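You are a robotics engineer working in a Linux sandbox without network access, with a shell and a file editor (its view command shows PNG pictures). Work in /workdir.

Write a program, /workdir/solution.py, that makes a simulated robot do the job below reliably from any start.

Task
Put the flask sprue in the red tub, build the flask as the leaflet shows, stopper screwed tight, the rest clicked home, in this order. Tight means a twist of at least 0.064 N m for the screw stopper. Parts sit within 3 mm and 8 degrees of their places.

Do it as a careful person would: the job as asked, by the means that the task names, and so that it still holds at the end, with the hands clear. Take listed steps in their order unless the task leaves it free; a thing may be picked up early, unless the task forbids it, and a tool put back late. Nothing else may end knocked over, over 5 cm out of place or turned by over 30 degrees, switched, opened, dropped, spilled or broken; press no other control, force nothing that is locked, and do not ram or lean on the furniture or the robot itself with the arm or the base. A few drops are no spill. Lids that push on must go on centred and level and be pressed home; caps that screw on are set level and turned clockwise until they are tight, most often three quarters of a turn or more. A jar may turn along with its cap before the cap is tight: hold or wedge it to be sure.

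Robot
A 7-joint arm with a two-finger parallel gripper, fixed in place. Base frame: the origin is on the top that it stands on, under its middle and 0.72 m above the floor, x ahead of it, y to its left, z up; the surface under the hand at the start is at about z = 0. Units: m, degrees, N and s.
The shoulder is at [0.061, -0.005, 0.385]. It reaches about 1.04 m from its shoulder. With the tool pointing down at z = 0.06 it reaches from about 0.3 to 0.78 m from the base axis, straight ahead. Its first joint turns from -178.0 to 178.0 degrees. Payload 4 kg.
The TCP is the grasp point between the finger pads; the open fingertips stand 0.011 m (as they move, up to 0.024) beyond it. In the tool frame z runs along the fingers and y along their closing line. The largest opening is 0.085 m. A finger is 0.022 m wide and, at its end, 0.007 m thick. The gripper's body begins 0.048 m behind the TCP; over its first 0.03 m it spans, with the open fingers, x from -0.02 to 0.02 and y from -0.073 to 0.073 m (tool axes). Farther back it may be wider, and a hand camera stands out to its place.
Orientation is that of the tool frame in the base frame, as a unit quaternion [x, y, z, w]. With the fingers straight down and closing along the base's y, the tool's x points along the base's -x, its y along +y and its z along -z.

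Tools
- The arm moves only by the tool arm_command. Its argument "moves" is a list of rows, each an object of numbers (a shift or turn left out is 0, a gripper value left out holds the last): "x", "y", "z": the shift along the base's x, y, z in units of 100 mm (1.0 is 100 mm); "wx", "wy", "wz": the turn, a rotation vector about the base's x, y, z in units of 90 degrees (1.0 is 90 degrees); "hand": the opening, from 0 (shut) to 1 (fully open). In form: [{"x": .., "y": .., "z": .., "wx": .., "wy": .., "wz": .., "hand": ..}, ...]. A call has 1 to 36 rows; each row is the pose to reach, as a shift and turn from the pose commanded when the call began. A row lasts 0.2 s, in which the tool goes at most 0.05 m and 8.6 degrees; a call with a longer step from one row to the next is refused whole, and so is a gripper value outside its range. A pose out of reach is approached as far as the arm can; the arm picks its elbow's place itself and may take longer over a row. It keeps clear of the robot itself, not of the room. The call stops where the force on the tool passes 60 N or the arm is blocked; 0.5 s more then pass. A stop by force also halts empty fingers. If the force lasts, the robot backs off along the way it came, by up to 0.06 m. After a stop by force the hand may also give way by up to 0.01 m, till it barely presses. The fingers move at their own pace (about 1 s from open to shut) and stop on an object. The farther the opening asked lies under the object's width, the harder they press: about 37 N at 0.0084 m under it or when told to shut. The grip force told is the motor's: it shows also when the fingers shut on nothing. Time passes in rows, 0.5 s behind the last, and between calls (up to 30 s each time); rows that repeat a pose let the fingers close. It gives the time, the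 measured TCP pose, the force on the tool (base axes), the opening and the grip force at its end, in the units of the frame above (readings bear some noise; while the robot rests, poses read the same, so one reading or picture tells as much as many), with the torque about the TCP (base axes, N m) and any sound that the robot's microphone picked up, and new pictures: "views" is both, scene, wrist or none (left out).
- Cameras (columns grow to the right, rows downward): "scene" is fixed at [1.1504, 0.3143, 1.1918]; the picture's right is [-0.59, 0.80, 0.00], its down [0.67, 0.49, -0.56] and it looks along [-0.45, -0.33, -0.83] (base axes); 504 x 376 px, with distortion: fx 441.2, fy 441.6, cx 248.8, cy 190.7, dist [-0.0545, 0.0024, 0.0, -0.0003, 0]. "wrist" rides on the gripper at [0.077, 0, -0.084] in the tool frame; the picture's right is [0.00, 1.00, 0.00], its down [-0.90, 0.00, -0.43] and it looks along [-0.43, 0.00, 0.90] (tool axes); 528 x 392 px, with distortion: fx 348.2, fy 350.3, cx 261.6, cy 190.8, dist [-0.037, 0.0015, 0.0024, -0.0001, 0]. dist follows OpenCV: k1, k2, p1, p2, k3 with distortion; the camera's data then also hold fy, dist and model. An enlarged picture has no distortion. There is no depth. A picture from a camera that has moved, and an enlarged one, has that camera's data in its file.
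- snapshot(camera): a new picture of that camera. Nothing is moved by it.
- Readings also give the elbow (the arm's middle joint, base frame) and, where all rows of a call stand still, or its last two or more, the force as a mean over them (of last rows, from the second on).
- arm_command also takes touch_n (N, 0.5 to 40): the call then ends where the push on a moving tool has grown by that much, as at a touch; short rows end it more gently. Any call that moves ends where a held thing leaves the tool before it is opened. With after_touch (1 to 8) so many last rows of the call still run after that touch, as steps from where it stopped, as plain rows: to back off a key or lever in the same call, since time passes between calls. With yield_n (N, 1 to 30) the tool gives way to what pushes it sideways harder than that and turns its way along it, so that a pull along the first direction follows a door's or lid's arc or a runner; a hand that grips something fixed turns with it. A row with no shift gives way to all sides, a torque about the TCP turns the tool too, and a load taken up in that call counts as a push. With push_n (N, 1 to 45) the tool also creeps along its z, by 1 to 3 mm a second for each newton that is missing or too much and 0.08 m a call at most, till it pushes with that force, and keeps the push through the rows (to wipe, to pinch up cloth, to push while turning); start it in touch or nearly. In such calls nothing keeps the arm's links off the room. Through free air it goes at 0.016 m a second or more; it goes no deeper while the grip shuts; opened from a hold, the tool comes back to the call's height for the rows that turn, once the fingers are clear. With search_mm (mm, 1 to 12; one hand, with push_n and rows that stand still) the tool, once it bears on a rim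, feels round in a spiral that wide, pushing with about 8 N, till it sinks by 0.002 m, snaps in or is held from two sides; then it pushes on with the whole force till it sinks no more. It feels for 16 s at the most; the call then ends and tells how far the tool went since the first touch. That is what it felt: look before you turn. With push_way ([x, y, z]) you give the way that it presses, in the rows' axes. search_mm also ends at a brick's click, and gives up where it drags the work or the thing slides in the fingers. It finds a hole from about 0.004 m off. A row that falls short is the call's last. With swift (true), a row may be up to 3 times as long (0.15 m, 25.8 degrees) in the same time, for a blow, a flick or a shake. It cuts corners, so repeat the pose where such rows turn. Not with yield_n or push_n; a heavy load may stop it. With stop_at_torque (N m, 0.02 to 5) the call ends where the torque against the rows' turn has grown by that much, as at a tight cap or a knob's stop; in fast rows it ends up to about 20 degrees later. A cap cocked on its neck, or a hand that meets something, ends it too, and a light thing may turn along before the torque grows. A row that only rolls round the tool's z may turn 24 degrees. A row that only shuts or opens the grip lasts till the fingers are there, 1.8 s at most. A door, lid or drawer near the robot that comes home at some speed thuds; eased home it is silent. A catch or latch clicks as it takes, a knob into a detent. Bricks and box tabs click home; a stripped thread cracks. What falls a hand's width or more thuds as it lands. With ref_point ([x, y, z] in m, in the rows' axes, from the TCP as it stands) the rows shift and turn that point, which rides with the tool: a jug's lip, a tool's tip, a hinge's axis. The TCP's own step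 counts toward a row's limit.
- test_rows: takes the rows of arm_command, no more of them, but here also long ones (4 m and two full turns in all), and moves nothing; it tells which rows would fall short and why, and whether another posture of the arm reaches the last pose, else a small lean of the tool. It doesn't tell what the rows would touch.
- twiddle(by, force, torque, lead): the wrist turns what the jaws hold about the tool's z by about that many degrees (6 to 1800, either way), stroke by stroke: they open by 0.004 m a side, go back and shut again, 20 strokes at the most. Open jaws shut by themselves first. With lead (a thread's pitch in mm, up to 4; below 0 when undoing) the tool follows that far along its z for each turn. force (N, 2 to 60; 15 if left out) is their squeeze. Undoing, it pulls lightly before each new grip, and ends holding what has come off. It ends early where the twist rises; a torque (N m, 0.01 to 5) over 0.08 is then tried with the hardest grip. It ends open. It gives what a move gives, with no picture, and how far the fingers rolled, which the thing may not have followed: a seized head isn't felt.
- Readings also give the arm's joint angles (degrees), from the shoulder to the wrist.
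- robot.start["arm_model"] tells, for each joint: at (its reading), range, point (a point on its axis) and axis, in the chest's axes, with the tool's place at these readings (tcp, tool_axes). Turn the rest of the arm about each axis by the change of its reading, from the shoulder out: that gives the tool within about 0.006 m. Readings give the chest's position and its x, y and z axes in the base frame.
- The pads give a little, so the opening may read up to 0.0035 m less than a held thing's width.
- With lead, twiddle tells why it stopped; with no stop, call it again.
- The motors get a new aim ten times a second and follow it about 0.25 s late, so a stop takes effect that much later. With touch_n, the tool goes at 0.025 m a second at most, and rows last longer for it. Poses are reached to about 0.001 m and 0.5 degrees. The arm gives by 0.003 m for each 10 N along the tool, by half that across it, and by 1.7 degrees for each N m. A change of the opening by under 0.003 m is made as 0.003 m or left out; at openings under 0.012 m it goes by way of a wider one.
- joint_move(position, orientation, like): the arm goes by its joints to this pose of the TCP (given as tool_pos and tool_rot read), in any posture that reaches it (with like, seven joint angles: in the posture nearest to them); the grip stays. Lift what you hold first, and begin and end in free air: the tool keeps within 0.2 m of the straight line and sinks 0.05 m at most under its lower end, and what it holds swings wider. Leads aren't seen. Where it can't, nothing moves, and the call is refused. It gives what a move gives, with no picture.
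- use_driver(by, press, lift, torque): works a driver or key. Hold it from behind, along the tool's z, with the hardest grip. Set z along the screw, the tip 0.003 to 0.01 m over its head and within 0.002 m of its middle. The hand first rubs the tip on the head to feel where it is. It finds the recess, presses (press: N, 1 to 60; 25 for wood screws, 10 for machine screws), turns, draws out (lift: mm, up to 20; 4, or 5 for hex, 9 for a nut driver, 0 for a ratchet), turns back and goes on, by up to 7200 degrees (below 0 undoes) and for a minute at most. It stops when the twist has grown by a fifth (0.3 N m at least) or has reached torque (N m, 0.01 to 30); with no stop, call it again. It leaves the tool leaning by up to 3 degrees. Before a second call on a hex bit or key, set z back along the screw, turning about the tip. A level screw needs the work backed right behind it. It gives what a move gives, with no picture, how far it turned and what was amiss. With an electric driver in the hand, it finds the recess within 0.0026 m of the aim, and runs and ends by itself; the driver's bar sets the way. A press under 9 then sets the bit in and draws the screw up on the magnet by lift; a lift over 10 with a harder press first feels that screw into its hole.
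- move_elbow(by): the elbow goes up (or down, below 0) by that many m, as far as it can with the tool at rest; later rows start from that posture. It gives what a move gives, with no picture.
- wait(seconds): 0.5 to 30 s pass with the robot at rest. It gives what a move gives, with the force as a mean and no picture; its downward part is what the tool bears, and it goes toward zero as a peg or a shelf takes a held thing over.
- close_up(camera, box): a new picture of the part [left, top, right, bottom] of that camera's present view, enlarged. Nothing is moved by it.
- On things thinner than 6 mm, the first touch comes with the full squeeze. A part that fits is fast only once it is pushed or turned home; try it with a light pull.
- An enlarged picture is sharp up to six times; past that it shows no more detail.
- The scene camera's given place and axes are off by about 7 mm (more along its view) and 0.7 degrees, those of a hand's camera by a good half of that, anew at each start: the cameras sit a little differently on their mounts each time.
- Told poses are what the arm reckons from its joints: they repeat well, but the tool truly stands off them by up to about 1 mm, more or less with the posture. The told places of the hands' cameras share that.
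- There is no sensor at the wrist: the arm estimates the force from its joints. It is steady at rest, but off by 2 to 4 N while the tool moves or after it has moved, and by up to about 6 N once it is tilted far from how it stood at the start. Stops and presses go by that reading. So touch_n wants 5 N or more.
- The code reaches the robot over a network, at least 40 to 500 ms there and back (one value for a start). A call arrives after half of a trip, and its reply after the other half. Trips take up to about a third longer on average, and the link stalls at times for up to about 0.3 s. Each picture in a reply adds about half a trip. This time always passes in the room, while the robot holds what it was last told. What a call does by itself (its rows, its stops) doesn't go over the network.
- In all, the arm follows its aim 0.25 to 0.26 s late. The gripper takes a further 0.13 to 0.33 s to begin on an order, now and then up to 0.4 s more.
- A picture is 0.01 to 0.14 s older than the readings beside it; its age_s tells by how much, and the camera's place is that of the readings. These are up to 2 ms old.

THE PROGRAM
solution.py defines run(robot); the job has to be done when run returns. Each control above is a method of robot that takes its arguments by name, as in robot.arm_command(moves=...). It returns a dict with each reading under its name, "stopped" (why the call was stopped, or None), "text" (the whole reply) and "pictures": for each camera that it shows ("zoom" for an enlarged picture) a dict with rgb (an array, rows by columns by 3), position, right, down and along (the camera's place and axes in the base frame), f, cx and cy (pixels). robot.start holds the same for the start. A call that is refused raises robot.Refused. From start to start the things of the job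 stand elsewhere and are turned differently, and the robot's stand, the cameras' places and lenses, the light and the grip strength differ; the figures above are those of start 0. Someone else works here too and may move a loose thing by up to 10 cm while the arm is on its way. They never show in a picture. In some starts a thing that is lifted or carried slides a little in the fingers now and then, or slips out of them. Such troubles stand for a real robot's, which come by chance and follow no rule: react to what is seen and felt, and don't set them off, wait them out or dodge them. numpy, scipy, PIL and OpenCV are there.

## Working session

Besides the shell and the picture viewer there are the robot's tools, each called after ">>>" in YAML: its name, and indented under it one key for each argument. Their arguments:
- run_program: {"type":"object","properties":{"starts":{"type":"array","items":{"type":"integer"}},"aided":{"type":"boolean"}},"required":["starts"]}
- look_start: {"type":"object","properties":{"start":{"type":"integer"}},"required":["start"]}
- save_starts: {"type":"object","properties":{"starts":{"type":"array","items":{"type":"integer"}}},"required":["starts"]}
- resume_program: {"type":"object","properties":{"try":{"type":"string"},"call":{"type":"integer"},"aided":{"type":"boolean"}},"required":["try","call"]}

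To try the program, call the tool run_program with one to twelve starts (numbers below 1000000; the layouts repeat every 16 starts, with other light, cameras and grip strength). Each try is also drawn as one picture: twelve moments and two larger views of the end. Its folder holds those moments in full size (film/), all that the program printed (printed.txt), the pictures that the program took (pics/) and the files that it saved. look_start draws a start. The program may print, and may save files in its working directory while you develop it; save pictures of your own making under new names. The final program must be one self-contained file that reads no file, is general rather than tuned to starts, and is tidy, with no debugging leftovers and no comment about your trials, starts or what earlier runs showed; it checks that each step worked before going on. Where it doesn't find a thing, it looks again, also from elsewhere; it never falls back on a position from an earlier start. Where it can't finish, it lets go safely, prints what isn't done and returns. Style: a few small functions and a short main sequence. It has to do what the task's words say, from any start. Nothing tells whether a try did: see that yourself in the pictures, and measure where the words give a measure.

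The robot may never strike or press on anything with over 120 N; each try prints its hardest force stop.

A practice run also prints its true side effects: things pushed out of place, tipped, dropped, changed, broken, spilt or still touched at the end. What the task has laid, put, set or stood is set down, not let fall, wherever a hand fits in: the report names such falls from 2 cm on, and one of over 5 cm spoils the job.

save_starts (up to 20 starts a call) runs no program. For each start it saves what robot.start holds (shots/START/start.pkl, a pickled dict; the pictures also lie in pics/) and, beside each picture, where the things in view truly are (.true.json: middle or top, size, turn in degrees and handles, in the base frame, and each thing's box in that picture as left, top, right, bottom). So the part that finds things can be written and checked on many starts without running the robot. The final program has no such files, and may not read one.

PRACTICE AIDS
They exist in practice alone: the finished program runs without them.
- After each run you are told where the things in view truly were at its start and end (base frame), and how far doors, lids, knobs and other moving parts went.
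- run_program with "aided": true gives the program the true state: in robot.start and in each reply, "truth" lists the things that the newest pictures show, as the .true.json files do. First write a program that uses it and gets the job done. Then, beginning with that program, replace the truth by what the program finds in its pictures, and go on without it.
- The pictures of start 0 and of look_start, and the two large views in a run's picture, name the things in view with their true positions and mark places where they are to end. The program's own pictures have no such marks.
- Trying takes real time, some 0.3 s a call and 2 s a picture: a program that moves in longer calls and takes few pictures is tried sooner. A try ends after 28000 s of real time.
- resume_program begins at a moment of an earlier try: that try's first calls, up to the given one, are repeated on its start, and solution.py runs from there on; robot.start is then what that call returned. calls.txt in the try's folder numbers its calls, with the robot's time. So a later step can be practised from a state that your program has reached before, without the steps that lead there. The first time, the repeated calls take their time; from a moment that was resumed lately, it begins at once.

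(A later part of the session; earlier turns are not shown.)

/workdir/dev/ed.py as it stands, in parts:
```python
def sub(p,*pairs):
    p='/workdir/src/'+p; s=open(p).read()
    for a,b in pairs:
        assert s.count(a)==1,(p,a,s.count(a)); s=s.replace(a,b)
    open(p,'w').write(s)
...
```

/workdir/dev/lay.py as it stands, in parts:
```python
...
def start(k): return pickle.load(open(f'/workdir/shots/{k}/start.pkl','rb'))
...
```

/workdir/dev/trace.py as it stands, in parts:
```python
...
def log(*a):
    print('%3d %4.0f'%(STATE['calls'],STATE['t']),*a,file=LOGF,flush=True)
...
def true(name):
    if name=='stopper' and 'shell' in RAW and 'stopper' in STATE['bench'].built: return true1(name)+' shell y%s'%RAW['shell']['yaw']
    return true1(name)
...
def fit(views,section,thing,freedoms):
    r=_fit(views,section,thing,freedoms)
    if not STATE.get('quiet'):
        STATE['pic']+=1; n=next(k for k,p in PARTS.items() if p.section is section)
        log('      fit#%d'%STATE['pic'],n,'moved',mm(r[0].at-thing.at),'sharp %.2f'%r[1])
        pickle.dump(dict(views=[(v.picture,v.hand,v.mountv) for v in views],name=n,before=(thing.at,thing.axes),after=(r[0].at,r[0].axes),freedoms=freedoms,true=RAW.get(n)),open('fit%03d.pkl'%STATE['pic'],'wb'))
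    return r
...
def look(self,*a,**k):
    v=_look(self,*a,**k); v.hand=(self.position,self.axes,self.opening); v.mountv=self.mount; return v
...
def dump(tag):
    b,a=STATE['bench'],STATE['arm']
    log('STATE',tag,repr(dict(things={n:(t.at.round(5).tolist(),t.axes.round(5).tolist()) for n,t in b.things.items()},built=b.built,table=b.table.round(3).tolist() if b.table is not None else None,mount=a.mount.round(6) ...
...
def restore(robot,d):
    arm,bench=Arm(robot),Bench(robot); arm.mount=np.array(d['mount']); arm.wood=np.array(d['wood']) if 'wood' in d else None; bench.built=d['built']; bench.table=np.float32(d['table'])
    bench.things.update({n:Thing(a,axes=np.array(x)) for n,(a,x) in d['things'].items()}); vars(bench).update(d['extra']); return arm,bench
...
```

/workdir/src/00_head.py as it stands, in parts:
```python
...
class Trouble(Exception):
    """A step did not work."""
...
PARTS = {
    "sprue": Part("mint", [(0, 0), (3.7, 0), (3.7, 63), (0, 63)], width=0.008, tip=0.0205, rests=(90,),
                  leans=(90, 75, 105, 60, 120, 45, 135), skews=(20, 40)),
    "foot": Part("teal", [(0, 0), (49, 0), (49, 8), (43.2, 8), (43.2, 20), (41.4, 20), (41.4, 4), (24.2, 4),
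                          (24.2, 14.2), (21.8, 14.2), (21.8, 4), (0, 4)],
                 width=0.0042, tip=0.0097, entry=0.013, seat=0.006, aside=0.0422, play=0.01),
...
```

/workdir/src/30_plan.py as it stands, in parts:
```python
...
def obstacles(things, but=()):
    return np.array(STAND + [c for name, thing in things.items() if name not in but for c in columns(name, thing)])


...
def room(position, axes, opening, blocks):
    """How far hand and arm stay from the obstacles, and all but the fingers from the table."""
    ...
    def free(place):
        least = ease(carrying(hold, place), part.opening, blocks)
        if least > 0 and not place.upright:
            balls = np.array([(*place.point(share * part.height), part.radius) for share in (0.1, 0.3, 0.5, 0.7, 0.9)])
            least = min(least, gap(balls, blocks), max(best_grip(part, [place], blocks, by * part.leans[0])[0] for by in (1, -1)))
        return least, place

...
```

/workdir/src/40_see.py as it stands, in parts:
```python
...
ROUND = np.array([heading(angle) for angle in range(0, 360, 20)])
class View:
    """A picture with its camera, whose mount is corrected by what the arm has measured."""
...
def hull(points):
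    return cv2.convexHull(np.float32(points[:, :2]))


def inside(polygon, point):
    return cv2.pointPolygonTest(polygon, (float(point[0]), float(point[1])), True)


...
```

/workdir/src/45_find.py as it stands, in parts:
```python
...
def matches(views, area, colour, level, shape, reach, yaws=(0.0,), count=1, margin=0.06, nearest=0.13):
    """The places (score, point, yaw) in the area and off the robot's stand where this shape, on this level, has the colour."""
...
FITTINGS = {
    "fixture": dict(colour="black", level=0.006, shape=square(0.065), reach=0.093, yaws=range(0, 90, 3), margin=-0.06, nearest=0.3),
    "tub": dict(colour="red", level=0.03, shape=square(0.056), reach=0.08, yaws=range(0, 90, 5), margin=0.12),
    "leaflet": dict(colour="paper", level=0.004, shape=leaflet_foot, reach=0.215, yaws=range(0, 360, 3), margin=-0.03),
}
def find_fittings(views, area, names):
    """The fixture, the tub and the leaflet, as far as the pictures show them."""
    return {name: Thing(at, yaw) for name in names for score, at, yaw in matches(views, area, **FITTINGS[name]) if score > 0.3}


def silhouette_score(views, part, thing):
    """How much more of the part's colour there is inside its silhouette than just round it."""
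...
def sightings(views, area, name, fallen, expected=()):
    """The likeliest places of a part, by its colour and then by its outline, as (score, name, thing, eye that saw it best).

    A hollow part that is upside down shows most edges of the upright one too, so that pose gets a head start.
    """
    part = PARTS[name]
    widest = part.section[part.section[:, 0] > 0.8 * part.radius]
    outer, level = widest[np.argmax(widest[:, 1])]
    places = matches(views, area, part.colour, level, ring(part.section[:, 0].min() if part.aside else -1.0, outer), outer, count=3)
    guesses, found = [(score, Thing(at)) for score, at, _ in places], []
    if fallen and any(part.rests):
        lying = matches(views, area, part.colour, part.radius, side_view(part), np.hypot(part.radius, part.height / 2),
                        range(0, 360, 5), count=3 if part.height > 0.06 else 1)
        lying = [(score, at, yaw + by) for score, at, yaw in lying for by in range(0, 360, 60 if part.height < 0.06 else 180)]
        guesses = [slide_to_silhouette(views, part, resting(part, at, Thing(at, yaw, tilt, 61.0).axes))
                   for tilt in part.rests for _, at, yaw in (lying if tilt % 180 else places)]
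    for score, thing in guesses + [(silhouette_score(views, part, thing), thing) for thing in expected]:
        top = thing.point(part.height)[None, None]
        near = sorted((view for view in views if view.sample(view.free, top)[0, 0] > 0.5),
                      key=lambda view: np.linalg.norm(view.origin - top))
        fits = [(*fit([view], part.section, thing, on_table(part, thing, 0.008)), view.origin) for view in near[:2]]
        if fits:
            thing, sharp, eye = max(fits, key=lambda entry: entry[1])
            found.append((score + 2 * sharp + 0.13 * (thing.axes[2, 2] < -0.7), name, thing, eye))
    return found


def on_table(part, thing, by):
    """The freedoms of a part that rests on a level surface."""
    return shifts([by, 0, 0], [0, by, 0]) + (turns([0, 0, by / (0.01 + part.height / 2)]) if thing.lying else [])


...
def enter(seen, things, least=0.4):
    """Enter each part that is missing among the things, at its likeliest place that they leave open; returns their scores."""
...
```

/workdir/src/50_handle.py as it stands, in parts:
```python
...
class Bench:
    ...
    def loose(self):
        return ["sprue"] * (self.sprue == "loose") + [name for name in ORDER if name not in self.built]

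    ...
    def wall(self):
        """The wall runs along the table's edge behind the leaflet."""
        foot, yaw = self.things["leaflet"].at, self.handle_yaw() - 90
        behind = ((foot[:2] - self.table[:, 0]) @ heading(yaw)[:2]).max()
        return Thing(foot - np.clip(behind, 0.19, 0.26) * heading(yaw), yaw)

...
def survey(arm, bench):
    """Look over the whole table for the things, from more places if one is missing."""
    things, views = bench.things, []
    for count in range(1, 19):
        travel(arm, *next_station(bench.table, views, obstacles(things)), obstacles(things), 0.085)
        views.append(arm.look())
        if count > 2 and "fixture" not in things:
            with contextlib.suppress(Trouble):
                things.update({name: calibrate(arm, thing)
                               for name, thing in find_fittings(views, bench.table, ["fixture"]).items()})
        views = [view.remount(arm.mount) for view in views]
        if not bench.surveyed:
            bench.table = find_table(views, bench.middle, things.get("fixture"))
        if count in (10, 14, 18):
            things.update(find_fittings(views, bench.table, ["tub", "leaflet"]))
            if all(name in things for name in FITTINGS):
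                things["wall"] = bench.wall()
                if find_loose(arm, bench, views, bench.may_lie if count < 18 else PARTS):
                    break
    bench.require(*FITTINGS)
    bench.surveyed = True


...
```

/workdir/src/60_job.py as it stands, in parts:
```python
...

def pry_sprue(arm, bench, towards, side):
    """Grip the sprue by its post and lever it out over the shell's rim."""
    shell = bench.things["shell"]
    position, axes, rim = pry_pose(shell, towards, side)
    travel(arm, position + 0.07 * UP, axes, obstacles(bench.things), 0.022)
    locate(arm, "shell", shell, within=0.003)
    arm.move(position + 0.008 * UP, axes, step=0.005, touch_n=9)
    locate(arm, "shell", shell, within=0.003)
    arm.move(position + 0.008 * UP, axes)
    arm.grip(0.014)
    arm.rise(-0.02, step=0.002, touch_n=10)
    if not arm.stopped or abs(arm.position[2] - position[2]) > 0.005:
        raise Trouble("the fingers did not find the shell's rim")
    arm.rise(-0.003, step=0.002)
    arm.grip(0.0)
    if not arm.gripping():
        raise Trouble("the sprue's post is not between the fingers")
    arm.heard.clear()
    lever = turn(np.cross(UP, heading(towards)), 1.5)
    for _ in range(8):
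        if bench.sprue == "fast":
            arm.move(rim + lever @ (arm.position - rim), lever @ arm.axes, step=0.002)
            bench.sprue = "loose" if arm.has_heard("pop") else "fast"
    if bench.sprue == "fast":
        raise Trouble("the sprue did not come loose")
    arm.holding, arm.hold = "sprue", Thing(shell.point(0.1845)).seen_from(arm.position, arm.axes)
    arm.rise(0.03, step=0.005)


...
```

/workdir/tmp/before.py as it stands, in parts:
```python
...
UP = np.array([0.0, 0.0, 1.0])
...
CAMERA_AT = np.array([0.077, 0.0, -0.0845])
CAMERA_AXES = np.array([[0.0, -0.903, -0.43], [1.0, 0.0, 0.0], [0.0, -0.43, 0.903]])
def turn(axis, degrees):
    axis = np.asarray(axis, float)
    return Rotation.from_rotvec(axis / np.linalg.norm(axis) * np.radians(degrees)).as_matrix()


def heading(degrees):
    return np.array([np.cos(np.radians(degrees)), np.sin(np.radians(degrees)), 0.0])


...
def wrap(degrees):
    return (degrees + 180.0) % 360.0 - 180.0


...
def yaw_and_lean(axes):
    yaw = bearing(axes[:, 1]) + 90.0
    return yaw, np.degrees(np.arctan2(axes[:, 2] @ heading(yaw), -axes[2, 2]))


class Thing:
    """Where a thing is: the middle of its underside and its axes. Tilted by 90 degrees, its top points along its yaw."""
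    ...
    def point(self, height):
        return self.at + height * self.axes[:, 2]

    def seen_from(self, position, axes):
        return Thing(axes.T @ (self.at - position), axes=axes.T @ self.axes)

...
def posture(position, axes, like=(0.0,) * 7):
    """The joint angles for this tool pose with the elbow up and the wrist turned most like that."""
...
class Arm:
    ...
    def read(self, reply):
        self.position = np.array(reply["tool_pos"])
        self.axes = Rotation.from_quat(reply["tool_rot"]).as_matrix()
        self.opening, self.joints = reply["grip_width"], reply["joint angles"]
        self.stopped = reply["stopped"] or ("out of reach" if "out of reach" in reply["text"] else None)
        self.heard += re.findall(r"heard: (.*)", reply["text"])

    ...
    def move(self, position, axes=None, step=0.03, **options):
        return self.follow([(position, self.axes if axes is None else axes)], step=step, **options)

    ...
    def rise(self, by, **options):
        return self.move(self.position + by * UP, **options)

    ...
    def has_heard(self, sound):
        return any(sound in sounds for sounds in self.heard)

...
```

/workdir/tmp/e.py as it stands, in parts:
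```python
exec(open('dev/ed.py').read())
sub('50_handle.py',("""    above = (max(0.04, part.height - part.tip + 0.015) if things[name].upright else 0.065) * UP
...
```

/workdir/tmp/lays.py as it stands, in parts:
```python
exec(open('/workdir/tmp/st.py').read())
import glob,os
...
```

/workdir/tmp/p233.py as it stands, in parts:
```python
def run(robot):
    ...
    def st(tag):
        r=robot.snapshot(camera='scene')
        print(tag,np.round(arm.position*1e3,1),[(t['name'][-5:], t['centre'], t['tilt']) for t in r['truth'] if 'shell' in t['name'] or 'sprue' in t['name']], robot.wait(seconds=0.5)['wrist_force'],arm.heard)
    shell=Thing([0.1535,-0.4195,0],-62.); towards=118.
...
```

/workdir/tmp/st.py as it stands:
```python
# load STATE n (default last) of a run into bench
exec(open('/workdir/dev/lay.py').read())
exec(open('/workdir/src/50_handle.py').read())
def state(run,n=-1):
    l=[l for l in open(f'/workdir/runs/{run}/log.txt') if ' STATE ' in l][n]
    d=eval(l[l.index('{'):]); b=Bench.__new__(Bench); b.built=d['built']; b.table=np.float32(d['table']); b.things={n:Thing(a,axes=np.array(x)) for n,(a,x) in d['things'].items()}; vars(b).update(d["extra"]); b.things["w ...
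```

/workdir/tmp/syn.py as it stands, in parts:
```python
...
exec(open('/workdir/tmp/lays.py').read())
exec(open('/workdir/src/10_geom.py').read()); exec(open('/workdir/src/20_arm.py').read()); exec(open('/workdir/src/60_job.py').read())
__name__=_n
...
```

```bash
cd /workdir && cat > tmp/d240.py <<'EOF'
exec(open('/workdir/tmp/st.py').read())
import json,glob,os,sys
from PIL import Image
class A: pass
def statedict(run,n=-1):
    l=[l for l in open(f'/workdir/runs/{run}/log.txt') if ' STATE ' in l][n]
    return l[:l.index('{')],eval(l[l.index('{'):])
def loadview(run,num,d,opening=0.085):
    j=json.load(open(f'/workdir/runs/{run}/pics/{num:03d}_zoom.json'))
    p={k:(np.array(v) if isinstance(v,list) else v) for k,v in j.items()}
    p['rgb']=np.array(Image.open(f'/workdir/runs/{run}/pics/{num:03d}_zoom.png').convert('RGB'))
    a=A(); cam=np.column_stack([p[k] for k in('right','down','along')]); cam=Rotation.from_matrix(cam).as_matrix()
    a.axes=Rotation.from_matrix(cam@CAMERA_AXES.T).as_matrix(); a.position=p['position']-a.axes@CAMERA_AT; a.opening=opening; a.wood=np.array(d['wood'],np.float32); a.mount=np.array(d['mount'])
    v=View(p,a); v.arm=a; return v
def show(t): return '%s t%.0f y%.0f'%(np.round(t.at*1e3,1),np.degrees(np.arccos(np.clip(t.axes[2,2],-1,1))),t.yaw)
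EOF
cat > tmp/d240b.py <<'EOF'
exec(open('/workdir/tmp/d240.py').read())
n=[i for i,l in enumerate(l for l in open('runs/078_start240/log.txt') if ' STATE ' in l) if 'STATE stopper' in l][0]
tag,d=statedict('078_start240',n); b=state('078_start240',n); print(tag,np.round(b.table.reshape(-1,2),3).tolist())
part=PARTS['stopper']; th=Thing([0.545,0.021,0]); spot=th.point(part.height/2)
for num in (561,562):
    v=loadview('077_start240',num,d)
    for s,nm,t,e in sorted(sightings([v],hull(spot+0.07*ROUND),'stopper',True,[th]),key=lambda e:-e[0]): print(num,'%.3f'%s,show(t),'sil %.2f'%silhouette_score([v],part,t))
views=[loadview('077_start240',k,d) for k in (572,576,581,588,593,598,604,608,612,617)]
for s,nm,t,e in sorted(sightings(views,b.table,'stopper',True),key=lambda e:-e[0]): print('survey','%.3f'%s,show(t),'in %.3f'%inside(b.table,t.at))
EOF
python3 tmp/d240b.py; grep -v STATE runs/078_start240/log.txt | grep -n "stopper" | head -20 | cut -c1-200
```

```text
549  907 STATE stopper  [[1.0540000200271606, -0.5379999876022339], [1.0520000457763672, 0.10999999940395355], [-0.13699999451637268, 0.1080000028014183], [-0.13600000739097595, -0.5400000214576721]]
561 1.141 [6.2e+02 4.0e-01 0.0e+00] t0 y61 sil 0.56
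561 1.129 [6.152e+02 2.000e-01 2.500e+01] t180 y119 sil 0.62
561 0.780 [615.2 -15.7  21. ] t90 y71 sil 0.45
561 0.778 [615.2 -15.8  21. ] t90 y71 sil 0.45
561 0.777 [615.3 -15.8  21. ] t90 y72 sil 0.44
561 0.710 [627.3  18.3  21. ] t90 y-110 sil 0.27
561 0.697 [628.5  18.1  21. ] t90 y-113 sil 0.27
561 0.652 [626.1   8.6  21. ] t90 y-73 sil 0.20
561 0.519 [628.9  26.6  25. ] t180 y119 sil 0.24
561 0.480 [570.4  58.2  25. ] t180 y119 sil 0.23
561 0.394 [574.2  57.5   0. ] t0 y61 sil 0.27
561 0.357 [631.9  28.9   0. ] t0 y61 sil 0.25
561 0.035 [554.9  28.    0. ] t0 y0 sil -0.02
562 1.382 [6.196e+02 2.000e-01 0.000e+00] t0 y61 sil 0.57
562 1.093 [6.158e+02 3.000e-01 2.500e+01] t180 y119 sil 0.48
562 0.726 [613.6 -16.6  21. ] t90 y67 sil 0.37
562 0.723 [613.6 -16.6  21. ] t90 y67 sil 0.37
562 0.692 [619.1   7.2  21. ] t90 y-50 sil 0.31
562 0.670 [627.3  17.7  21. ] t90 y-111 sil 0.26
562 0.652 [628.7  18.1  21. ] t90 y-114 sil 0.22
562 0.632 [643.1  -9.1  21. ] t90 y160 sil 0.21
562 0.554 [567.9  57.4  25. ] t180 y119 sil 0.37
562 0.488 [629.4  34.7  25. ] t180 y119 sil 0.21
562 0.348 [625.2  31.3   0. ] t0 y61 sil 0.17
survey 0.993 [1072.8  -89.9   21. ] t90 y89 in -0.020
survey 0.992 [1072.7  -89.9   21. ] t90 y89 in -0.020
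survey 0.985 [1072.8  -89.9   21. ] t90 y89 in -0.020
survey 0.978 [1075.   -54.3   21. ] t90 y-92 in -0.022
survey 0.973 [1075.   -54.3   21. ] t90 y-92 in -0.022
survey 0.973 [1074.9  -54.3   21. ] t90 y-92 in -0.022
survey 0.896 [545.5  22.8   0. ] t0 y61 in 0.086
survey 0.786 [548.3  24.4  25. ] t180 y119 in 0.085
survey 0.534 [ 831.4 -342.9   25. ] t180 y119 in 0.196
survey 0.465 [388.7 -25.9  25. ] t180 y119 in 0.135
survey 0.407 [ 831.3 -353.4    0. ] t0 y61 in 0.185
survey 0.324 [383.3 -13.5   0. ] t0 y61 in 0.122
207:549  907 screw_stopper
208:549  907 add_part stopper
209:549  907 stage stopper
210:549  907 pick_up stopper 105 -10
211:553  913       fit#50 stopper moved (-0.6 0.0 0.0) sharp 0.37
212:553  913    locate stopper (622.8 -42.9 0.0)y0 -> (622.2 -42.9 0.0)y0 |   TRUE(622.0 -44.0 0.5) y-175.0 t0
213:557  917       fit#51 stopper moved (0.1 0.1 0.0) sharp 0.37
214:557  917    locate stopper (622.2 -42.9 0.0)y0 -> (622.3 -42.7 0.0)y0 |   TRUE(622.0 -44.0 0.5) y-175.0 t0
217:571  939    found#15 1 views; stopper(620.6 0.3 0.0)y61s1.18
218:572  939    found#16 1 views; stopper(620.2 0.0 0.0)y61s1.35
219:572  939    look_for stopper -> None | (620.2 0.0 0.0)y61  TRUE(620.0 0.0 0.5) y80.0 t0
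221:572  939 pick_up stopper 300 0
222:575  946       fit#52 stopper moved (-0.1 0.1 0.0) sharp 0.33
223:575  946    locate stopper (620.2 0.0 0.0)y61 -> (620.0 0.1 0.0)y61 |   TRUE(620.0 0.0 0.5) y80.0 t0
224:579  950       fit#53 stopper moved (0.4 -0.1 0.0) sharp 0.32
225:579  950    locate stopper (620.0 0.1 0.0)y61 -> (620.4 -0.0 0.0)y61 |   TRUE(620.0 0.0 0.5) y80.0 t0
226:586  960       fit#54 stopper moved (-0.5 0.7 0.0) sharp 0.28
227:586  960       fit#55 stopper moved (-0.8 0.9 -0.5) sharp 0.29
229:589  963    set_on stopper (600.4 -140.2 206.5)y45 -> None |  (600.3 -140.5 205.9)y45 w41.3 sq20 TRUE(600.0 -140.0 206.5) y64.0 t0
230:590  964    ~SLIDE stopper arm_command by(tool) (0.0 -0.0 -2.8) by(base) (0.0 0.0 2.8) tilt 0 0 z219 w56.3 sq0
```

```bash
cd /workdir && cat > tmp/edge.py <<'EOF'
exec(open('/workdir/tmp/d240.py').read())
rows=[]
for f in sorted(glob.glob('runs/0[67][0-9]_start*/log.txt')):
    ls=[l for l in open(f) if ' STATE ' in l]
    if not ls or int(f[5:8])<66: continue
    d=eval(ls[0][ls[0].index('{'):]); tb=np.float32(d['table']); P=tb.reshape(-1,2)
    if len(P)!=4: continue
    m=min((inside(tb,a),n) for n,(a,x) in d['things'].items() if n in PARTS)
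    rows.append((round(m[0],3),m[1],f[5:-8],np.round(sorted([np.linalg.norm(P[0]-P[1]),np.linalg.norm(P[1]-P[2])]),3).tolist()))
rows.sort(); print(len(rows)); print(*rows[:8],sep='\n'); s=np.array([r[3] for r in rows]); print(np.percentile(s,[0,5,25,50,75,95,100],axis=0).T)
EOF
python3 tmp/edge.py
cat > tmp/d233.py <<'EOF'
exec(open('/workdir/tmp/d240.py').read())
R='077_start233'
fs=sorted(glob.glob(f'runs/{R}/pics/*_zoom.json')); cl=[l.split() for l in open(f'runs/{R}/calls.txt') if 'close_up' in l]
nums={int(c[0]):int(os.path.basename(f)[:3]) for f,c in zip(fs,cl)}
tag,d=statedict('078_start233',2); b=state('078_start233',2); print(tag,np.round(b.table.reshape(-1,2),3).tolist(),b.built)
for lo,hi in((209,253),(262,305)):
    views=[loadview(R,n,d) for c,n in nums.items() if lo<=c<=hi]
    things=dict(b.things); things.update(find_fittings(views,b.table,['tub','leaflet'])); b.things=things; things['wall']=b.wall()
    b.may_lie|={'cushion','foot'}; b.sprue='in the tub'
    seen=[s for name in b.loose() for s in sightings(views,b.table,name,name in b.may_lie)]
    for name in b.loose(): things.pop(name,None)
    sc=enter(seen,things)
    print({n:(show(things[n]),round(sc.get(n,0),2)) for n in('shell','cushion','leaflet','wall','stopper') if n in things},{n:round(s,2) for n,s in sc.items() if s<0.8})
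    for v in views: print(np.round(v.arm.position,3),np.round(yaw_and_lean(v.arm.axes)),'room %.3f'%room(v.arm.position,v.arm.axes,0.085,obstacles(things)),np.round(posture(v.arm.position,v.arm.axes)))
    import pickle; pickle.dump(({n:(t.at,t.axes) for n,t in things.items()},views[-1].arm.position,views[-1].arm.axes,b.table),open(f'tmp/d233_{lo}.pkl','wb'))
EOF
python3 tmp/d233.py
```

```text
66
(-0.117, 'button', '066_start108', [0.6480000019073486, 1.1920000314712524])
(-0.003, 'gasket', '073_start147', [0.6380000114440918, 1.1890000104904175])
(-0.0, 'gasket', '067_start3', [0.6430000066757202, 1.194000005722046])
(-0.0, 'gasket', '068_start115', [0.6439999938011169, 1.1890000104904175])
(0.001, 'gasket', '071_start131', [0.6449999809265137, 1.1890000104904175])
(0.004, 'gasket', '076_start163', [0.6430000066757202, 1.187999963760376])
(0.019, 'spring', '066_start110', [0.6370000243186951, 1.194000005722046])
(0.022, 'spring', '076_start174', [0.6420000195503235, 1.194000005722046])
[[0.59399998 0.62500001 0.64124998 0.64300001 0.648      0.6525
  0.65600002]
 [0.93099999 1.18799996 1.19025004 1.19400001 1.19500005 1.19599998
  1.19700003]]
177  292 STATE cushion  [[0.8270000219345093, -0.671999990940094], [-0.014999999664723873, 0.17800000309944153], [-0.47699999809265137, -0.2800000011920929], [0.36500000953674316, -1.128999948501587]] ['foot']
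{'cushion': ('[ 488.  -512.3    0. ] t0 y61', np.float64(1.06)), 'leaflet': ('[ 229. -919.    0.] t0 y-33', 0), 'wall': ('[  46.  -734.3    0. ] t0 y-45', 0)} {'spring': np.float64(0.74), 'gasket': np.float64(0.5)}
[ 0.216 -0.475  0.42 ] [-72.  20.] room -0.055 [-72.  13.   0.  93.   0.  54.   0.]
[ 0.421 -0.623  0.421] [-60.  25.] room -0.066 [-60.  41.   0.  50.  -0.  64.  -0.]
[ 0.091 -0.289  0.421] [-84.  -0.] room 0.112 [-84.  -2.   0. 106.  -0.  76.   1.]
[-0.097 -0.357  0.421] [246.  15.] room 0.122 [-114.    1.    0.  105.    0.   59.   -0.]
[ 0.283 -0.685  0.42 ] [-72.  25.] room -0.079 [-72.  41.   0.  50.   0.  64.  -0.]
[-0.133 -0.216  0.42 ] [228.  -0.] room 0.120 [-132.   -2.    0.  106.    0.   76.   -1.]
[ 0.419 -0.494  0.421] [-54.  20.] room -0.057 [-54.  27.   0.  71.   0.  62.  -0.]
[ 0.061 -0.5    0.42 ] [270.  20.] room 0.018 [-90.  13.   0.  93.   0.  54.  -0.]
[ 0.255 -0.338  0.419] [-60.  15.] room -0.024 [-60.   1.   0. 105.  -0.  59.  -0.]
[ 0.484 -0.582  0.42 ] [-54.  25.] room -0.077 [-54.  41.   0.  50.   0.  64.  -0.]
{'shell': ('[ 122.6 -514.5   48. ] t90 y-44', np.float64(0.88)), 'leaflet': ('[ 127. -799.    0.] t0 y-96', 0), 'wall': ('[ 311.7 -616.     0. ] t0 y-135', 0)} {'liner': np.float64(0.5)}
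[ 0.142 -0.382  0.419] [-78.  14.] room -0.060 [-77.   1.   0. 105.   1.  59.  -1.]
[ 0.031 -0.289  0.42 ] [264.  -0.] room -0.070 [-96.  -2.   0. 106.   0.  76.  -0.]
[ 0.009 -0.498  0.421] [264.  20.] room -0.079 [-96.  13.   0.  93.  -0.  55.  -0.]
[-0.167 -0.253  0.42 ] [228.  10.] room -0.074 [-132.   -3.    0.  107.    0.   65.   -0.]
[ 0.179 -0.265  0.42 ] [-66.  -0.] room -0.004 [-66.  -2.   0. 106.  -0.  76.  -0.]
[-0.06  -0.371  0.42 ] [252.  15.] room -0.072 [-108.    1.    0.  105.    0.   59.   -1.]
[-0.085 -0.251  0.42 ] [240.   0.] room -0.071 [-120.   -2.    0.  106.    0.   76.   -0.]
[ 0.061 -0.39   0.42 ] [-90.  15.] room -0.080 [-90.   1.   0. 105.   0.  59.  -0.]
[ 0.12  -0.283  0.42 ] [-78.   0.] room -0.063 [-78.  -2.   0. 106.  -0.  76.  -0.]
[-0.029 -0.275  0.421] [252.  -0.] room -0.083 [-108.   -2.    0.  106.   -0.   76.    0.]
```

```bash
cd /workdir && cat dev/lay.py | head -40; cat > tmp/leaf.py <<'EOF'
exec(open('/workdir/tmp/d240.py').read())
import pickle
def load(f):
    d=pickle.load(open(f,'rb')); vs=[]
    for p,(pos,ax,op) in d['views']:
        a=A(); a.position,a.axes,a.opening,a.mount,a.wood=pos,ax,op,d['mount'],d['wood']; vs.append(View(p,a))
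    return d,vs
fs=sorted(glob.glob('runs/07[136]_start*/parts1.pkl'))
for f in fs[int(sys.argv[1])::2]:
    d,vs=load(f)
    ms=matches(vs,d['table'],count=40,**FITTINGS['leaflet'])
    best=ms[0]; other=[m for m in ms if abs(wrap(m[2]-best[2]))>15 or abs((m[1]-best[1])@heading(best[2]))>0.04]
    print(f[5:-11],'%.2f'%best[0],np.round(best[1][:2],3),best[2],'| next',*(['%.2f'%other[0][0],np.round(other[0][1][:2],3),other[0][2]] if other else []),flush=True)
EOF
(python3 tmp/leaf.py 0 > tmp/leaf0.txt & python3 tmp/leaf.py 1 > tmp/leaf1.txt; wait); cat tmp/leaf0.txt tmp/leaf1.txt | sort -k2,2n; grep -v STATE runs/066_start108/log.txt | grep -i "button" | head -8 | cut -c1-250
```

```text
import pickle,json,glob,sys
exec(open('/workdir/src/00_head.py').read()); exec(open('/workdir/src/10_geom.py').read()); exec(open('/workdir/src/30_plan.py').read()); exec(open('/workdir/dev/aided.py').read())
FIX={0:(.600,-.140),1:(.594,-.131),2:(.489,.257),3:(.49,.275),4:(.603,-.147),5:(.331,-.107),6:(.594,-.142),7:(.6,-.148),8:(.603,-.133),9:(.351,-.505),10:(.597,-.153),11:(.337,-.532),12:(.394,.465),13:(.600,-.140),14:(.601,.252),15:(.58,-.144)}
def layout(k):
    things={}
    for f in sorted(glob.glob(f'/workdir/shots/{k}/pics/*.true.json')):
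        j=json.load(open(f)); absorb(j if isinstance(j,list) else j['things'],things)
    things['fixture']=Thing(np.r_[FIX[k],0.0],0); return things
def start(k): return pickle.load(open(f'/workdir/shots/{k}/start.pkl','rb'))
class FakeArm:
    def __init__(s,hand,mount=np.zeros(6),wood=None): s.position,s.axes,s.opening=hand; s.mount=mount; s.wood=wood
def surveys():
    for f in sorted(glob.glob('/workdir/runs/*/survey.pkl')):
        d=pickle.load(open(f,'rb')); k=int(f.split('start')[1].split('/')[0]); th={}; absorb(list(d['raw'].values()),th); th['fixture']=Thing(np.r_[FIX[k%16],0.0],0)
        yield k,[View(p,FakeArm(h)) for p,h in d['views']],d['table'],th
exec(open('/workdir/src/40_see.py').read())
def overlay(view,section,thing,scale=2,mask=True):
    im=cv2.resize(view.rgb[:,:,::-1].astype('u1'),None,fx=scale,fy=scale,interpolation=cv2.INTER_CUBIC)
    P=outline(section,(view.origin-thing.at)@thing.axes)[0]@thing.axes.T+thing.at
    for u,v in view.project(P): cv2.circle(im,(int(((u+.5)*scale-.5)*8),int(((v+.5)*scale-.5)*8)),8,(255,0,255),-1,cv2.LINE_AA,3)
    if mask:
        cs,_=cv2.findContours(cv2.resize((view.free<.5).astype('u1'),None,fx=scale,fy=scale),cv2.RETR_LIST,cv2.CHAIN_APPROX_SIMPLE); cv2.drawContours(im,cs,-1,(0,255,0),1)
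    return im
def sheet(ims,cols,name='/workdir/tmp/a.png',w=None):
    w=w or 1900//cols; ims=[cv2.resize(i,(w,int(w*ims[0].shape[0]/ims[0].shape[1])),interpolation=cv2.INTER_AREA) for i in ims]; ims+=[ims[0]*0]*(-len(ims)%cols)
    cv2.imwrite(name,np.vstack([np.hstack(ims[i:i+cols]) for i in range(0,len(ims),cols)]))
exec(open('/workdir/src/45_find.py').read())
def plan_view(th,table=None,title='',extra=(),S=420):
    im=np.full((int(1.9*S),int(1.5*S),3),255,np.uint8); px=lambda p:(int((p[0]+.3)*S),int((.95-p[1])*S))
    if table is not None: cv2.fillPoly(im,[np.array([px(p) for p in table.reshape(-1,2)])],(179,222,245))
    for c in STAND: cv2.circle(im,px(c),int(c[2]*S),(150,150,150),-1)
    for n,t in th.items():
        if n=='sprue': continue
        for c in columns(n,t): cv2.circle(im,px(c),max(1,int(c[2]*S)),{'leaflet':(220,220,220),'tub':(0,0,255),'fixture':(0,0,0),'shell':(200,200,0)}.get(n,(255,80,80)),-1)
    for n,t in th.items(): cv2.putText(im,n,px(t.at),0,.4,(0,110,0),1,cv2.LINE_AA)
    for r in (.32,.66): cv2.circle(im,px((.06,0)),int(r*S),(100,100,100),1)
    for p in extra: cv2.circle(im,px(p),3,(255,0,255),-1)
    cv2.putText(im,title,(10,30),0,1,(0,0,0),2); return im
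def load_fit(run,n):
    d=pickle.load(open(glob.glob(f'/workdir/runs/{run:03d}_start*' if isinstance(run,int) else f'/workdir/runs/{run}')[0]+'/fit%03d.pkl'%n,'rb'))
071_start129 0.62 [ 0.54  -0.302] 87.0 | next 0.46 [ 0.304 -0.462] 174.0
073_start145 0.65 [ 0.543 -0.302] 87.0 | next 0.47 [ 0.303 -0.486] 174.0
073_start137 0.72 [ 0.178 -0.625] 45.0 | next 0.44 [ 0.234 -0.923] 330.0
071_start135 0.73 [ 0.637 -0.305] 90.0 | next 0.55 [ 0.889 -0.433] 18.0
073_start141 0.73 [ 0.588 -0.277] 90.0 | next 0.55 [ 0.84  -0.473] 12.0
073_start140 0.74 [0.508 0.378] 138.0 | next 0.46 [0.822 0.434] 60.0
073_start142 0.74 [0.595 0.094] 90.0 | next 0.38 [1.001 0.462] 24.0
076_start174 0.74 [0.596 0.093] 90.0 | next 0.38 [ 0.808 -0.087] 0.0
071_start126 0.75 [0.596 0.091] 90.0 | next 0.40 [ 0.81  -0.095] 0.0
071_start124 0.76 [0.51  0.378] 138.0 | next 0.56 [0.818 0.424] 57.0
076_start162 0.76 [0.53  0.114] 90.0 | next 0.42 [ 0.252 -0.072] 159.0
071_start125 0.77 [ 0.587 -0.276] 90.0 | next 0.60 [ 0.587 -0.482] 270.0
076_start163 0.77 [0.446 0.109] 93.0 | next 0.41 [ 0.662 -0.093] 0.0
076_start220 0.77 [0.509 0.377] 138.0 | next 0.56 [0.815 0.423] 57.0
071_start132 0.78 [ 0.532 -0.309] 90.0 | next 0.49 [ 0.744 -0.491] 0.0
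071_start133 0.78 [0.392 0.053] 273.0 | next 0.36 [0.596 0.239] 3.0
073_start136 0.78 [ 0.479 -0.307] 84.0 | next 0.48 [ 0.679 -0.285] 6.0
073_start138 0.78 [ 0.675 -0.28 ] 90.0 | next 0.45 [ 0.907 -0.33 ] 24.0
073_start139 0.78 [ 0.124 -0.556] 48.0 | next 0.51 [ 0.296 -0.682] 327.0
073_start146 0.78 [0.531 0.115] 90.0 | next 0.42 [ 0.767 -0.093] 6.0
076_start171 0.78 [ 0.122 -0.557] 48.0 | next 0.46 [-0.152 -0.545] 138.0
076_start204 0.78 [0.505 0.377] 138.0 | next 0.52 [0.815 0.421] 57.0
071_start128 0.79 [ 0.641 -0.32 ] 87.0 | next 0.49 [ 0.883 -0.46 ] 15.0
071_start130 0.79 [0.527 0.112] 90.0 | next 0.55 [0.739 0.08 ] 9.0
071_start134 0.79 [ 0.642 -0.307] 96.0 | next 0.55 [ 0.892 -0.385] 24.0
076_start172 0.79 [0.508 0.376] 141.0 | next 0.52 [0.816 0.422] 57.0
076_start188 0.79 [0.509 0.379] 138.0 | next 0.43 [0.825 0.445] 63.0
071_start127 0.80 [ 0.656 -0.311] 87.0 | next 0.45 [ 0.894 -0.413] 18.0
071_start131 0.80 [0.449 0.107] 93.0 | next 0.42 [ 0.665 -0.095] 0.0
073_start147 0.80 [0.449 0.109] 93.0 | next 0.44 [ 0.719 -0.077] 18.0
076_start165 0.80 [0.395 0.053] 273.0 | next 0.37 [0.053 0.175] 225.0
076_start169 0.80 [ 0.18  -0.626] 45.0 | next 0.47 [ 0.244 -0.912] 330.0
076_start181 0.80 [0.393 0.053] 273.0 | next 0.46 [0.597 0.227] 3.0
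073_start143 0.81 [ 0.658 -0.312] 87.0 | next 0.47 [ 0.898 -0.43 ] 18.0
076_start156 0.81 [0.507 0.375] 141.0 | next 0.56 [0.817 0.423] 57.0
073_start144 0.82 [ 0.639 -0.32 ] 87.0 | next 0.51 [ 0.875 -0.504] 9.0
 66   95    found#1 10 views; foot(282.8 604.7 0.0)y0s0.72 shell(216.5 262.2 48.0)y61t90.0s1.12 button(409.7 1016.9 0.0)y0s0.74
 71  133    found#2 1 views; button MISSING
 71  133 !! TROUBLE in look_for : the button is not where it was w85.3 sq0
207  370 stage button
207  370 !! TROUBLE in stage : the hand cannot get at the button w84.8 sq0
684 1265 add_part button
684 1265 pick_up button 105 0
688 1274       fit#66 button moved (0.4 -0.4 0.0) sharp 0.50
```

```bash
cd /workdir && python3 - <<'EOF'
exec(open('dev/ed.py').read())
sub('src/60_job.py',
('''def pry_sprue(arm, bench, towards, side):''',
'''def lift_sprue(arm, shell):
    """Lift the loosened sprue; if it is still wedged and the shell comes along, set both down again. True if it came free."""
    part = PARTS["shell"]
    arm.rise(0.015, step=0.005)
    view = arm.look(shell.point(part.tip), 0.14)
    stayed, came = (fit([view], part.section, Thing(shell.at + by * UP), on_table(part, shell, 0.003))[1] for by in (0.0, 0.015))
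    arm.rise(0.015 if stayed > came else -0.015, step=0.003)
    return stayed > came


def pry_sprue(arm, bench, towards, side):'''),
('''    for _ in range(8):
        if bench.sprue == "fast":
            arm.move(rim + lever @ (arm.position - rim), lever @ arm.axes, step=0.002)
            bench.sprue = "loose" if arm.has_heard("pop") else "fast"
    if bench.sprue == "fast":
        raise Trouble("the sprue did not come loose")
    arm.holding, arm.hold = "sprue", Thing(shell.point(0.1845)).seen_from(arm.position, arm.axes)
    arm.rise(0.03, step=0.005)
''',
'''    for count in range(14):
        if bench.sprue == "fast" and count < 8 or bench.sprue == "loose" and count:
            arm.move(rim + lever @ (arm.position - rim), lever @ arm.axes, step=0.002)
        if arm.has_heard("pop") or bench.sprue == "loose":
            bench.sprue, hold = "loose", Thing(shell.point(0.1845)).seen_from(arm.position, arm.axes)
            if lift_sprue(arm, shell):
                arm.holding, arm.hold = "sprue", hold
                return
    raise Trouble("the sprue did not come loose")
'''))
sub('src/50_handle.py',
('''find_fittings(views, bench.table, ["tub", "leaflet"]))''','''find_fittings(views, bench.table, ["tub"] if bench.surveyed else ["tub", "leaflet"]))'''))
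sub('src/45_find.py',
('''            found.append((score + 2 * sharp + 0.13 * (thing.axes[2, 2] < -0.7), name, thing, eye))
''','''            score += 2 * sharp + 0.13 * (thing.axes[2, 2] < -0.7)
            found.append((score if inside(area, thing.point(part.height / 2)) > -0.005 else min(score, 0.5), name, thing, eye))
'''),
('''so that pose gets a head start.
    """''','''so that pose gets a head start.
    A place over the area's edge is never more than doubtful.
    """'''))
EOF
cat > tmp/p233.py <<'EOF'


def RESUME(robot):
    d=STATE233
    arm,bench=restore(robot,d)
    bench.things['shell']=shell=Thing([0.1535,-0.4195,0],-62.); towards=118.
    v=arm.look(shell.point(0.1875),0.14)
    bench.things['shell']=shell=fit([v],PARTS['shell'].section,shell,on_table(PARTS['shell'],shell,0.004))[0]
    rim = shell.point(0.195) + 0.019 * heading(towards)
    lever = turn(np.cross(UP, heading(towards)), 1.5)
    arm.asked=0.0
    for count in range(10):
        r=lift_sprue(arm,shell); log('lift',r,true('shell'),true('sprue'))
        if r: break
        arm.move(rim + lever @ (arm.position - rim), lever @ arm.axes, step=0.002)
    robot.snapshot(camera='scene'); log(true('shell'),true('sprue'))
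EOF
python3 - <<'EOF'
l=[l for l in open('/workdir/runs/078_start233/log.txt') if ' STATE ' in l][0]
open('/workdir/tmp/s233.py','w').write('STATE233='+l[l.index('{'):])
EOF
./build.sh dev/trace.py tmp/s233.py tmp/p233.py
```

```text
Traceback (most recent call last):
  File "<stdin>", line 2, in <module>
  File "<string>", line 2, in sub
FileNotFoundError: [Errno 2] No such file or directory: '/workdir/src/src/60_job.py'
```

>>> resume_program:
  try: "077_start233"
  call: 138
  aided: true

```text
start 233: the program ran to its end; ended at 228 s after 3 calls; force stops 0; side effects: fl shell is still touched; fl shell/sprue is still touched; picture: runs/081_start233/film.png
truly, at the start (base frame, m): flask sprue middle [0.267, -0.417, 0.048], turned 77.0 degrees; red tub top [0.014, -0.283, 0.004], turned -149.0 degrees; flask foot middle [0.559, -0.534, 0.01], turned 159.0 degrees; liner cushion middle [0.631, -0.686, 0.01], turned -135.0 degrees; steel liner middle [0.371, -0.676, 0.085], turned -137.0 degrees; rubber collar middle [0.454, -0.738, 0.005], turned -61.0 degrees; tea strainer middle [0.411, -0.439, 0.019], turned 94.0 degrees; stopper spring middle [0.353, -0.401, 0.01], turned 93.0 degrees; inner cup middle [0.418, -0.576, 0.015], turned 86.0 degrees; small flask shell middle [0.155, -0.374, 0.04], turned 77.0 degrees; neck gasket middle [0.263, -0.396, 0.004], turned -37.0 degrees; screw stopper middle [0.242, -0.613, 0.013], turned 10.0 degrees; pouring button middle [0.349, -0.271, 0.008], turned 108.0 degrees; flask cup middle [0.236, -0.232, 0.026], turned -67.0 degrees; leaflet middle [0.109, -0.694, 0.133], turned 136.0 degrees; red tub middle [0.014, -0.283, 0.023], turned -149.0 degrees
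truly, at the end (base frame, m): flask sprue middle [0.154, -0.419, 0.216], turned -62.0 degrees; red tub top [0.014, -0.283, 0.004], turned -149.0 degrees; flask foot middle [0.559, -0.534, 0.01], turned 159.0 degrees; liner cushion middle [0.631, -0.686, 0.01], turned -135.0 degrees; steel liner middle [0.371, -0.676, 0.085], turned -137.0 degrees; rubber collar middle [0.454, -0.738, 0.005], turned -61.0 degrees; tea strainer middle [0.411, -0.439, 0.019], turned 94.0 degrees; stopper spring middle [0.353, -0.401, 0.01], turned 93.0 degrees; inner cup middle [0.418, -0.576, 0.015], turned 86.0 degrees; small flask shell middle [0.161, -0.435, 0.098], turned -62.0 degrees; neck gasket middle [0.263, -0.396, 0.004], turned -37.0 degrees; screw stopper middle [0.242, -0.613, 0.013], turned 10.0 degrees; pouring button middle [0.349, -0.271, 0.008], turned 108.0 degrees; flask cup middle [0.236, -0.232, 0.026], turned -67.0 degrees; red tub middle [0.014, -0.283, 0.023], turned -149.0 degrees; leaflet middle [0.109, -0.694, 0.133], turned 136.0 degrees
NameError: name 'lift_sprue' is not defined
```

```bash
cd /workdir && cat runs/081_start233/log.txt | cut -c1-200
```

```text
  3  228       fit#1 shell moved (0.0 0.6 0.0) sharp 0.23
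  3  228 Traceback (most recent call last):
  File "solution.py", line 1680, in run
    try: (RESUME if 'RESUME' in globals() else _run)(Spy(robot))
         ~~~~~~~~~~~~~~~~~~~~~~~~~~~~~~~~~~~~~~~~~~~^^^^^^^^^^^^
  File "solution.py", line 1696, in RESUME
    r=lift_sprue(arm,shell); log('lift',r,true('shell'),true('sprue'))
      ^^^^^^^^^^
NameError: name 'lift_sprue' is not defined

  3  228 END
```

```bash
cd /workdir && python3 - <<'EOF'
exec(open('dev/ed.py').read())
sub('60_job.py',
('''def pry_sprue(arm, bench, towards, side):''',
'''def lift_sprue(arm, shell):
    """Lift the loosened sprue; if it is still wedged and the shell comes along, set both down again. True if it came free."""
    part = PARTS["shell"]
    arm.rise(0.015, step=0.005)
    view = arm.look(shell.point(part.tip), 0.14)
    stayed, came = (fit([view], part.section, Thing(shell.at + by * UP), on_table(part, shell, 0.003))[1] for by in (0.0, 0.015))
    arm.rise(0.015 if stayed > came else -0.015, step=0.003)
    return stayed > came


def pry_sprue(arm, bench, towards, side):'''),
('''    arm.holding, arm.hold = "sprue", Thing(shell.point(0.1845)).seen_from(arm.position, arm.axes)
    arm.rise(0.03, step=0.005)
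''',
'''    arm.hold = Thing(shell.point(0.1845)).seen_from(arm.position, arm.axes)
    for _ in range(8):
        if lift_sprue(arm, shell):
            arm.holding = "sprue"
            return
        arm.move(rim + lever @ (arm.position - rim), lever @ arm.axes, step=0.002)
    raise Trouble("the sprue is wedged in the shell's neck")
'''))
sub('50_handle.py',
('''find_fittings(views, bench.table, ["tub", "leaflet"]))''','''find_fittings(views, bench.table, ["tub"] if bench.surveyed else ["tub", "leaflet"]))'''))
sub('45_find.py',
('''            found.append((score + 2 * sharp + 0.13 * (thing.axes[2, 2] < -0.7), name, thing, eye))
''','''            score += 2 * sharp + 0.13 * (thing.axes[2, 2] < -0.7)
            found.append((score if inside(area, thing.point(part.height / 2)) > -0.005 else min(score, 0.5), name, thing, eye))
'''),
('''so that pose gets a head start.
    """''','''so that pose gets a head start.
    A place over the area's edge is never more than doubtful.
    """'''))
EOF
./build.sh dev/trace.py tmp/s233.py tmp/p233.py && grep -c lift_sprue solution.py
```

```text
3
```

>>> resume_program:
  try: "077_start233"
  call: 138
  aided: true

```text
start 233: the program ran to its end; ended at 270 s after 44 calls; force stops 0; side effects: fl shell/sprue is still touched; picture: runs/082_start233/film.png
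truly, at the start (base frame, m): flask sprue middle [0.267, -0.417, 0.048], turned 77.0 degrees; red tub top [0.014, -0.283, 0.004], turned -149.0 degrees; flask foot middle [0.559, -0.534, 0.01], turned 159.0 degrees; liner cushion middle [0.631, -0.686, 0.01], turned -135.0 degrees; steel liner middle [0.371, -0.676, 0.085], turned -137.0 degrees; rubber collar middle [0.454, -0.738, 0.005], turned -61.0 degrees; tea strainer middle [0.411, -0.439, 0.019], turned 94.0 degrees; stopper spring middle [0.353, -0.401, 0.01], turned 93.0 degrees; inner cup middle [0.418, -0.576, 0.015], turned 86.0 degrees; small flask shell middle [0.155, -0.374, 0.04], turned 77.0 degrees; neck gasket middle [0.263, -0.396, 0.004], turned -37.0 degrees; screw stopper middle [0.242, -0.613, 0.013], turned 10.0 degrees; pouring button middle [0.349, -0.271, 0.008], turned 108.0 degrees; flask cup middle [0.236, -0.232, 0.026], turned -67.0 degrees; leaflet middle [0.109, -0.694, 0.133], turned 136.0 degrees; red tub middle [0.014, -0.283, 0.023], turned -149.0 degrees
truly, at the end (base frame, m): flask sprue middle [0.148, -0.408, 0.218], turned -62.0 degrees; red tub top [0.014, -0.283, 0.004], turned -149.0 degrees; flask foot middle [0.559, -0.534, 0.01], turned 159.0 degrees; liner cushion middle [0.631, -0.686, 0.01], turned -135.0 degrees; steel liner middle [0.371, -0.676, 0.085], turned -137.0 degrees; rubber collar middle [0.454, -0.738, 0.005], turned -61.0 degrees; tea strainer middle [0.411, -0.439, 0.019], turned 94.0 degrees; stopper spring middle [0.353, -0.401, 0.01], turned 93.0 degrees; inner cup middle [0.418, -0.576, 0.015], turned 86.0 degrees; small flask shell middle [0.158, -0.426, 0.098], turned -62.0 degrees; neck gasket middle [0.263, -0.396, 0.004], turned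 -37.0 degrees; screw stopper middle [0.242, -0.613, 0.013], turned 10.0 degrees; pouring button middle [0.349, -0.271, 0.008], turned 108.0 degrees; flask cup middle [0.236, -0.232, 0.026], turned -67.0 degrees; red tub middle [0.014, -0.283, 0.023], turned -149.0 degrees; leaflet middle [0.109, -0.694, 0.133], turned 136.0 degrees
```

```bash
cd /workdir && cat runs/082_start233/log.txt | cut -c1-200
```

```text
  3  228       fit#1 shell moved (0.0 0.6 0.0) sharp 0.23
  5  230       fit#2 shell moved (-0.1 0.4 0.0) sharp 0.07
  5  230       fit#3 shell moved (-0.4 1.0 0.0) sharp 0.22
  6  232 lift False TRUE(152.8 -418.5 0.5) y-62.0 t0 TRUE(153.0 -418.0 184.5) y-62.0 t1
  9  234       fit#4 shell moved (0.2 -1.6 0.0) sharp 0.07
  9  234       fit#5 shell moved (-1.2 0.7 0.0) sharp 0.16
 10  236 lift False TRUE(153.8 -419.5 0.5) y-62.0 t1 TRUE(153.0 -418.0 185.5) y-62.0 t2
 13  238       fit#6 shell moved (1.0 -1.5 0.0) sharp 0.08
 13  238       fit#7 shell moved (-0.4 0.4 0.0) sharp 0.17
 14  240 lift False TRUE(153.8 -419.5 0.5) y-62.0 t1 TRUE(153.0 -418.0 185.5) y-62.0 t2
 17  242       fit#8 shell moved (1.9 2.8 0.0) sharp 0.03
 17  242       fit#9 shell moved (-0.7 1.5 0.0) sharp 0.10
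 18  244 lift False TRUE(153.8 -420.5 1.5) y-62.0 t2 TRUE(153.0 -417.0 185.5) y-62.0 t3
 21  247       fit#10 shell moved (2.2 3.3 0.0) sharp 0.03
 21  247       fit#11 shell moved (-3.0 1.9 0.0) sharp 0.06
 22  249 lift False TRUE(154.8 -421.5 2.5) y-62.0 t2 TRUE(153.0 -417.0 186.5) y-62.0 t4
 25  251       fit#12 shell moved (-4.0 -0.8 0.0) sharp 0.03
 25  251       fit#13 shell moved (-2.8 2.1 0.0) sharp 0.05
 26  253 lift False TRUE(154.8 -422.5 3.5) y-62.0 t3 TRUE(153.0 -417.0 187.5) y-62.0 t5
 29  255       fit#14 shell moved (-1.2 2.0 0.0) sharp 0.09
 29  255       fit#15 shell moved (-0.5 -0.2 0.0) sharp 0.20
 30  257 lift False TRUE(150.8 -414.5 1.5) y-62.0 t2 TRUE(153.0 -417.0 189.5) y-62.0 t4
 33  259       fit#16 shell moved (-3.0 4.0 0.0) sharp 0.05
 33  259       fit#17 shell moved (-2.8 -2.5 0.0) sharp 0.09
 34  261 lift False TRUE(149.8 -410.5 0.5) y-62.0 t0 TRUE(149.0 -411.0 187.5) y-62.0 t20
 37  263       fit#18 shell moved (-3.0 4.0 0.0) sharp 0.05
 37  263       fit#19 shell moved (-3.0 -2.3 0.0) sharp 0.09
 38  266 lift False TRUE(149.8 -410.5 0.5) y-62.0 t0 TRUE(149.0 -410.0 186.5) y-62.0 t23
 41  268       fit#20 shell moved (-3.4 4.0 0.0) sharp 0.05
 41  268       fit#21 shell moved (-3.2 -1.9 0.0) sharp 0.09
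 42  270 lift False TRUE(149.8 -410.5 0.5) y-62.0 t0 TRUE(148.0 -408.0 186.5) y-62.0 t25
 44  270 TRUE(149.8 -410.5 0.5) y-62.0 t0 TRUE(148.0 -408.0 186.5) y-62.0 t26
 44  270 END
```

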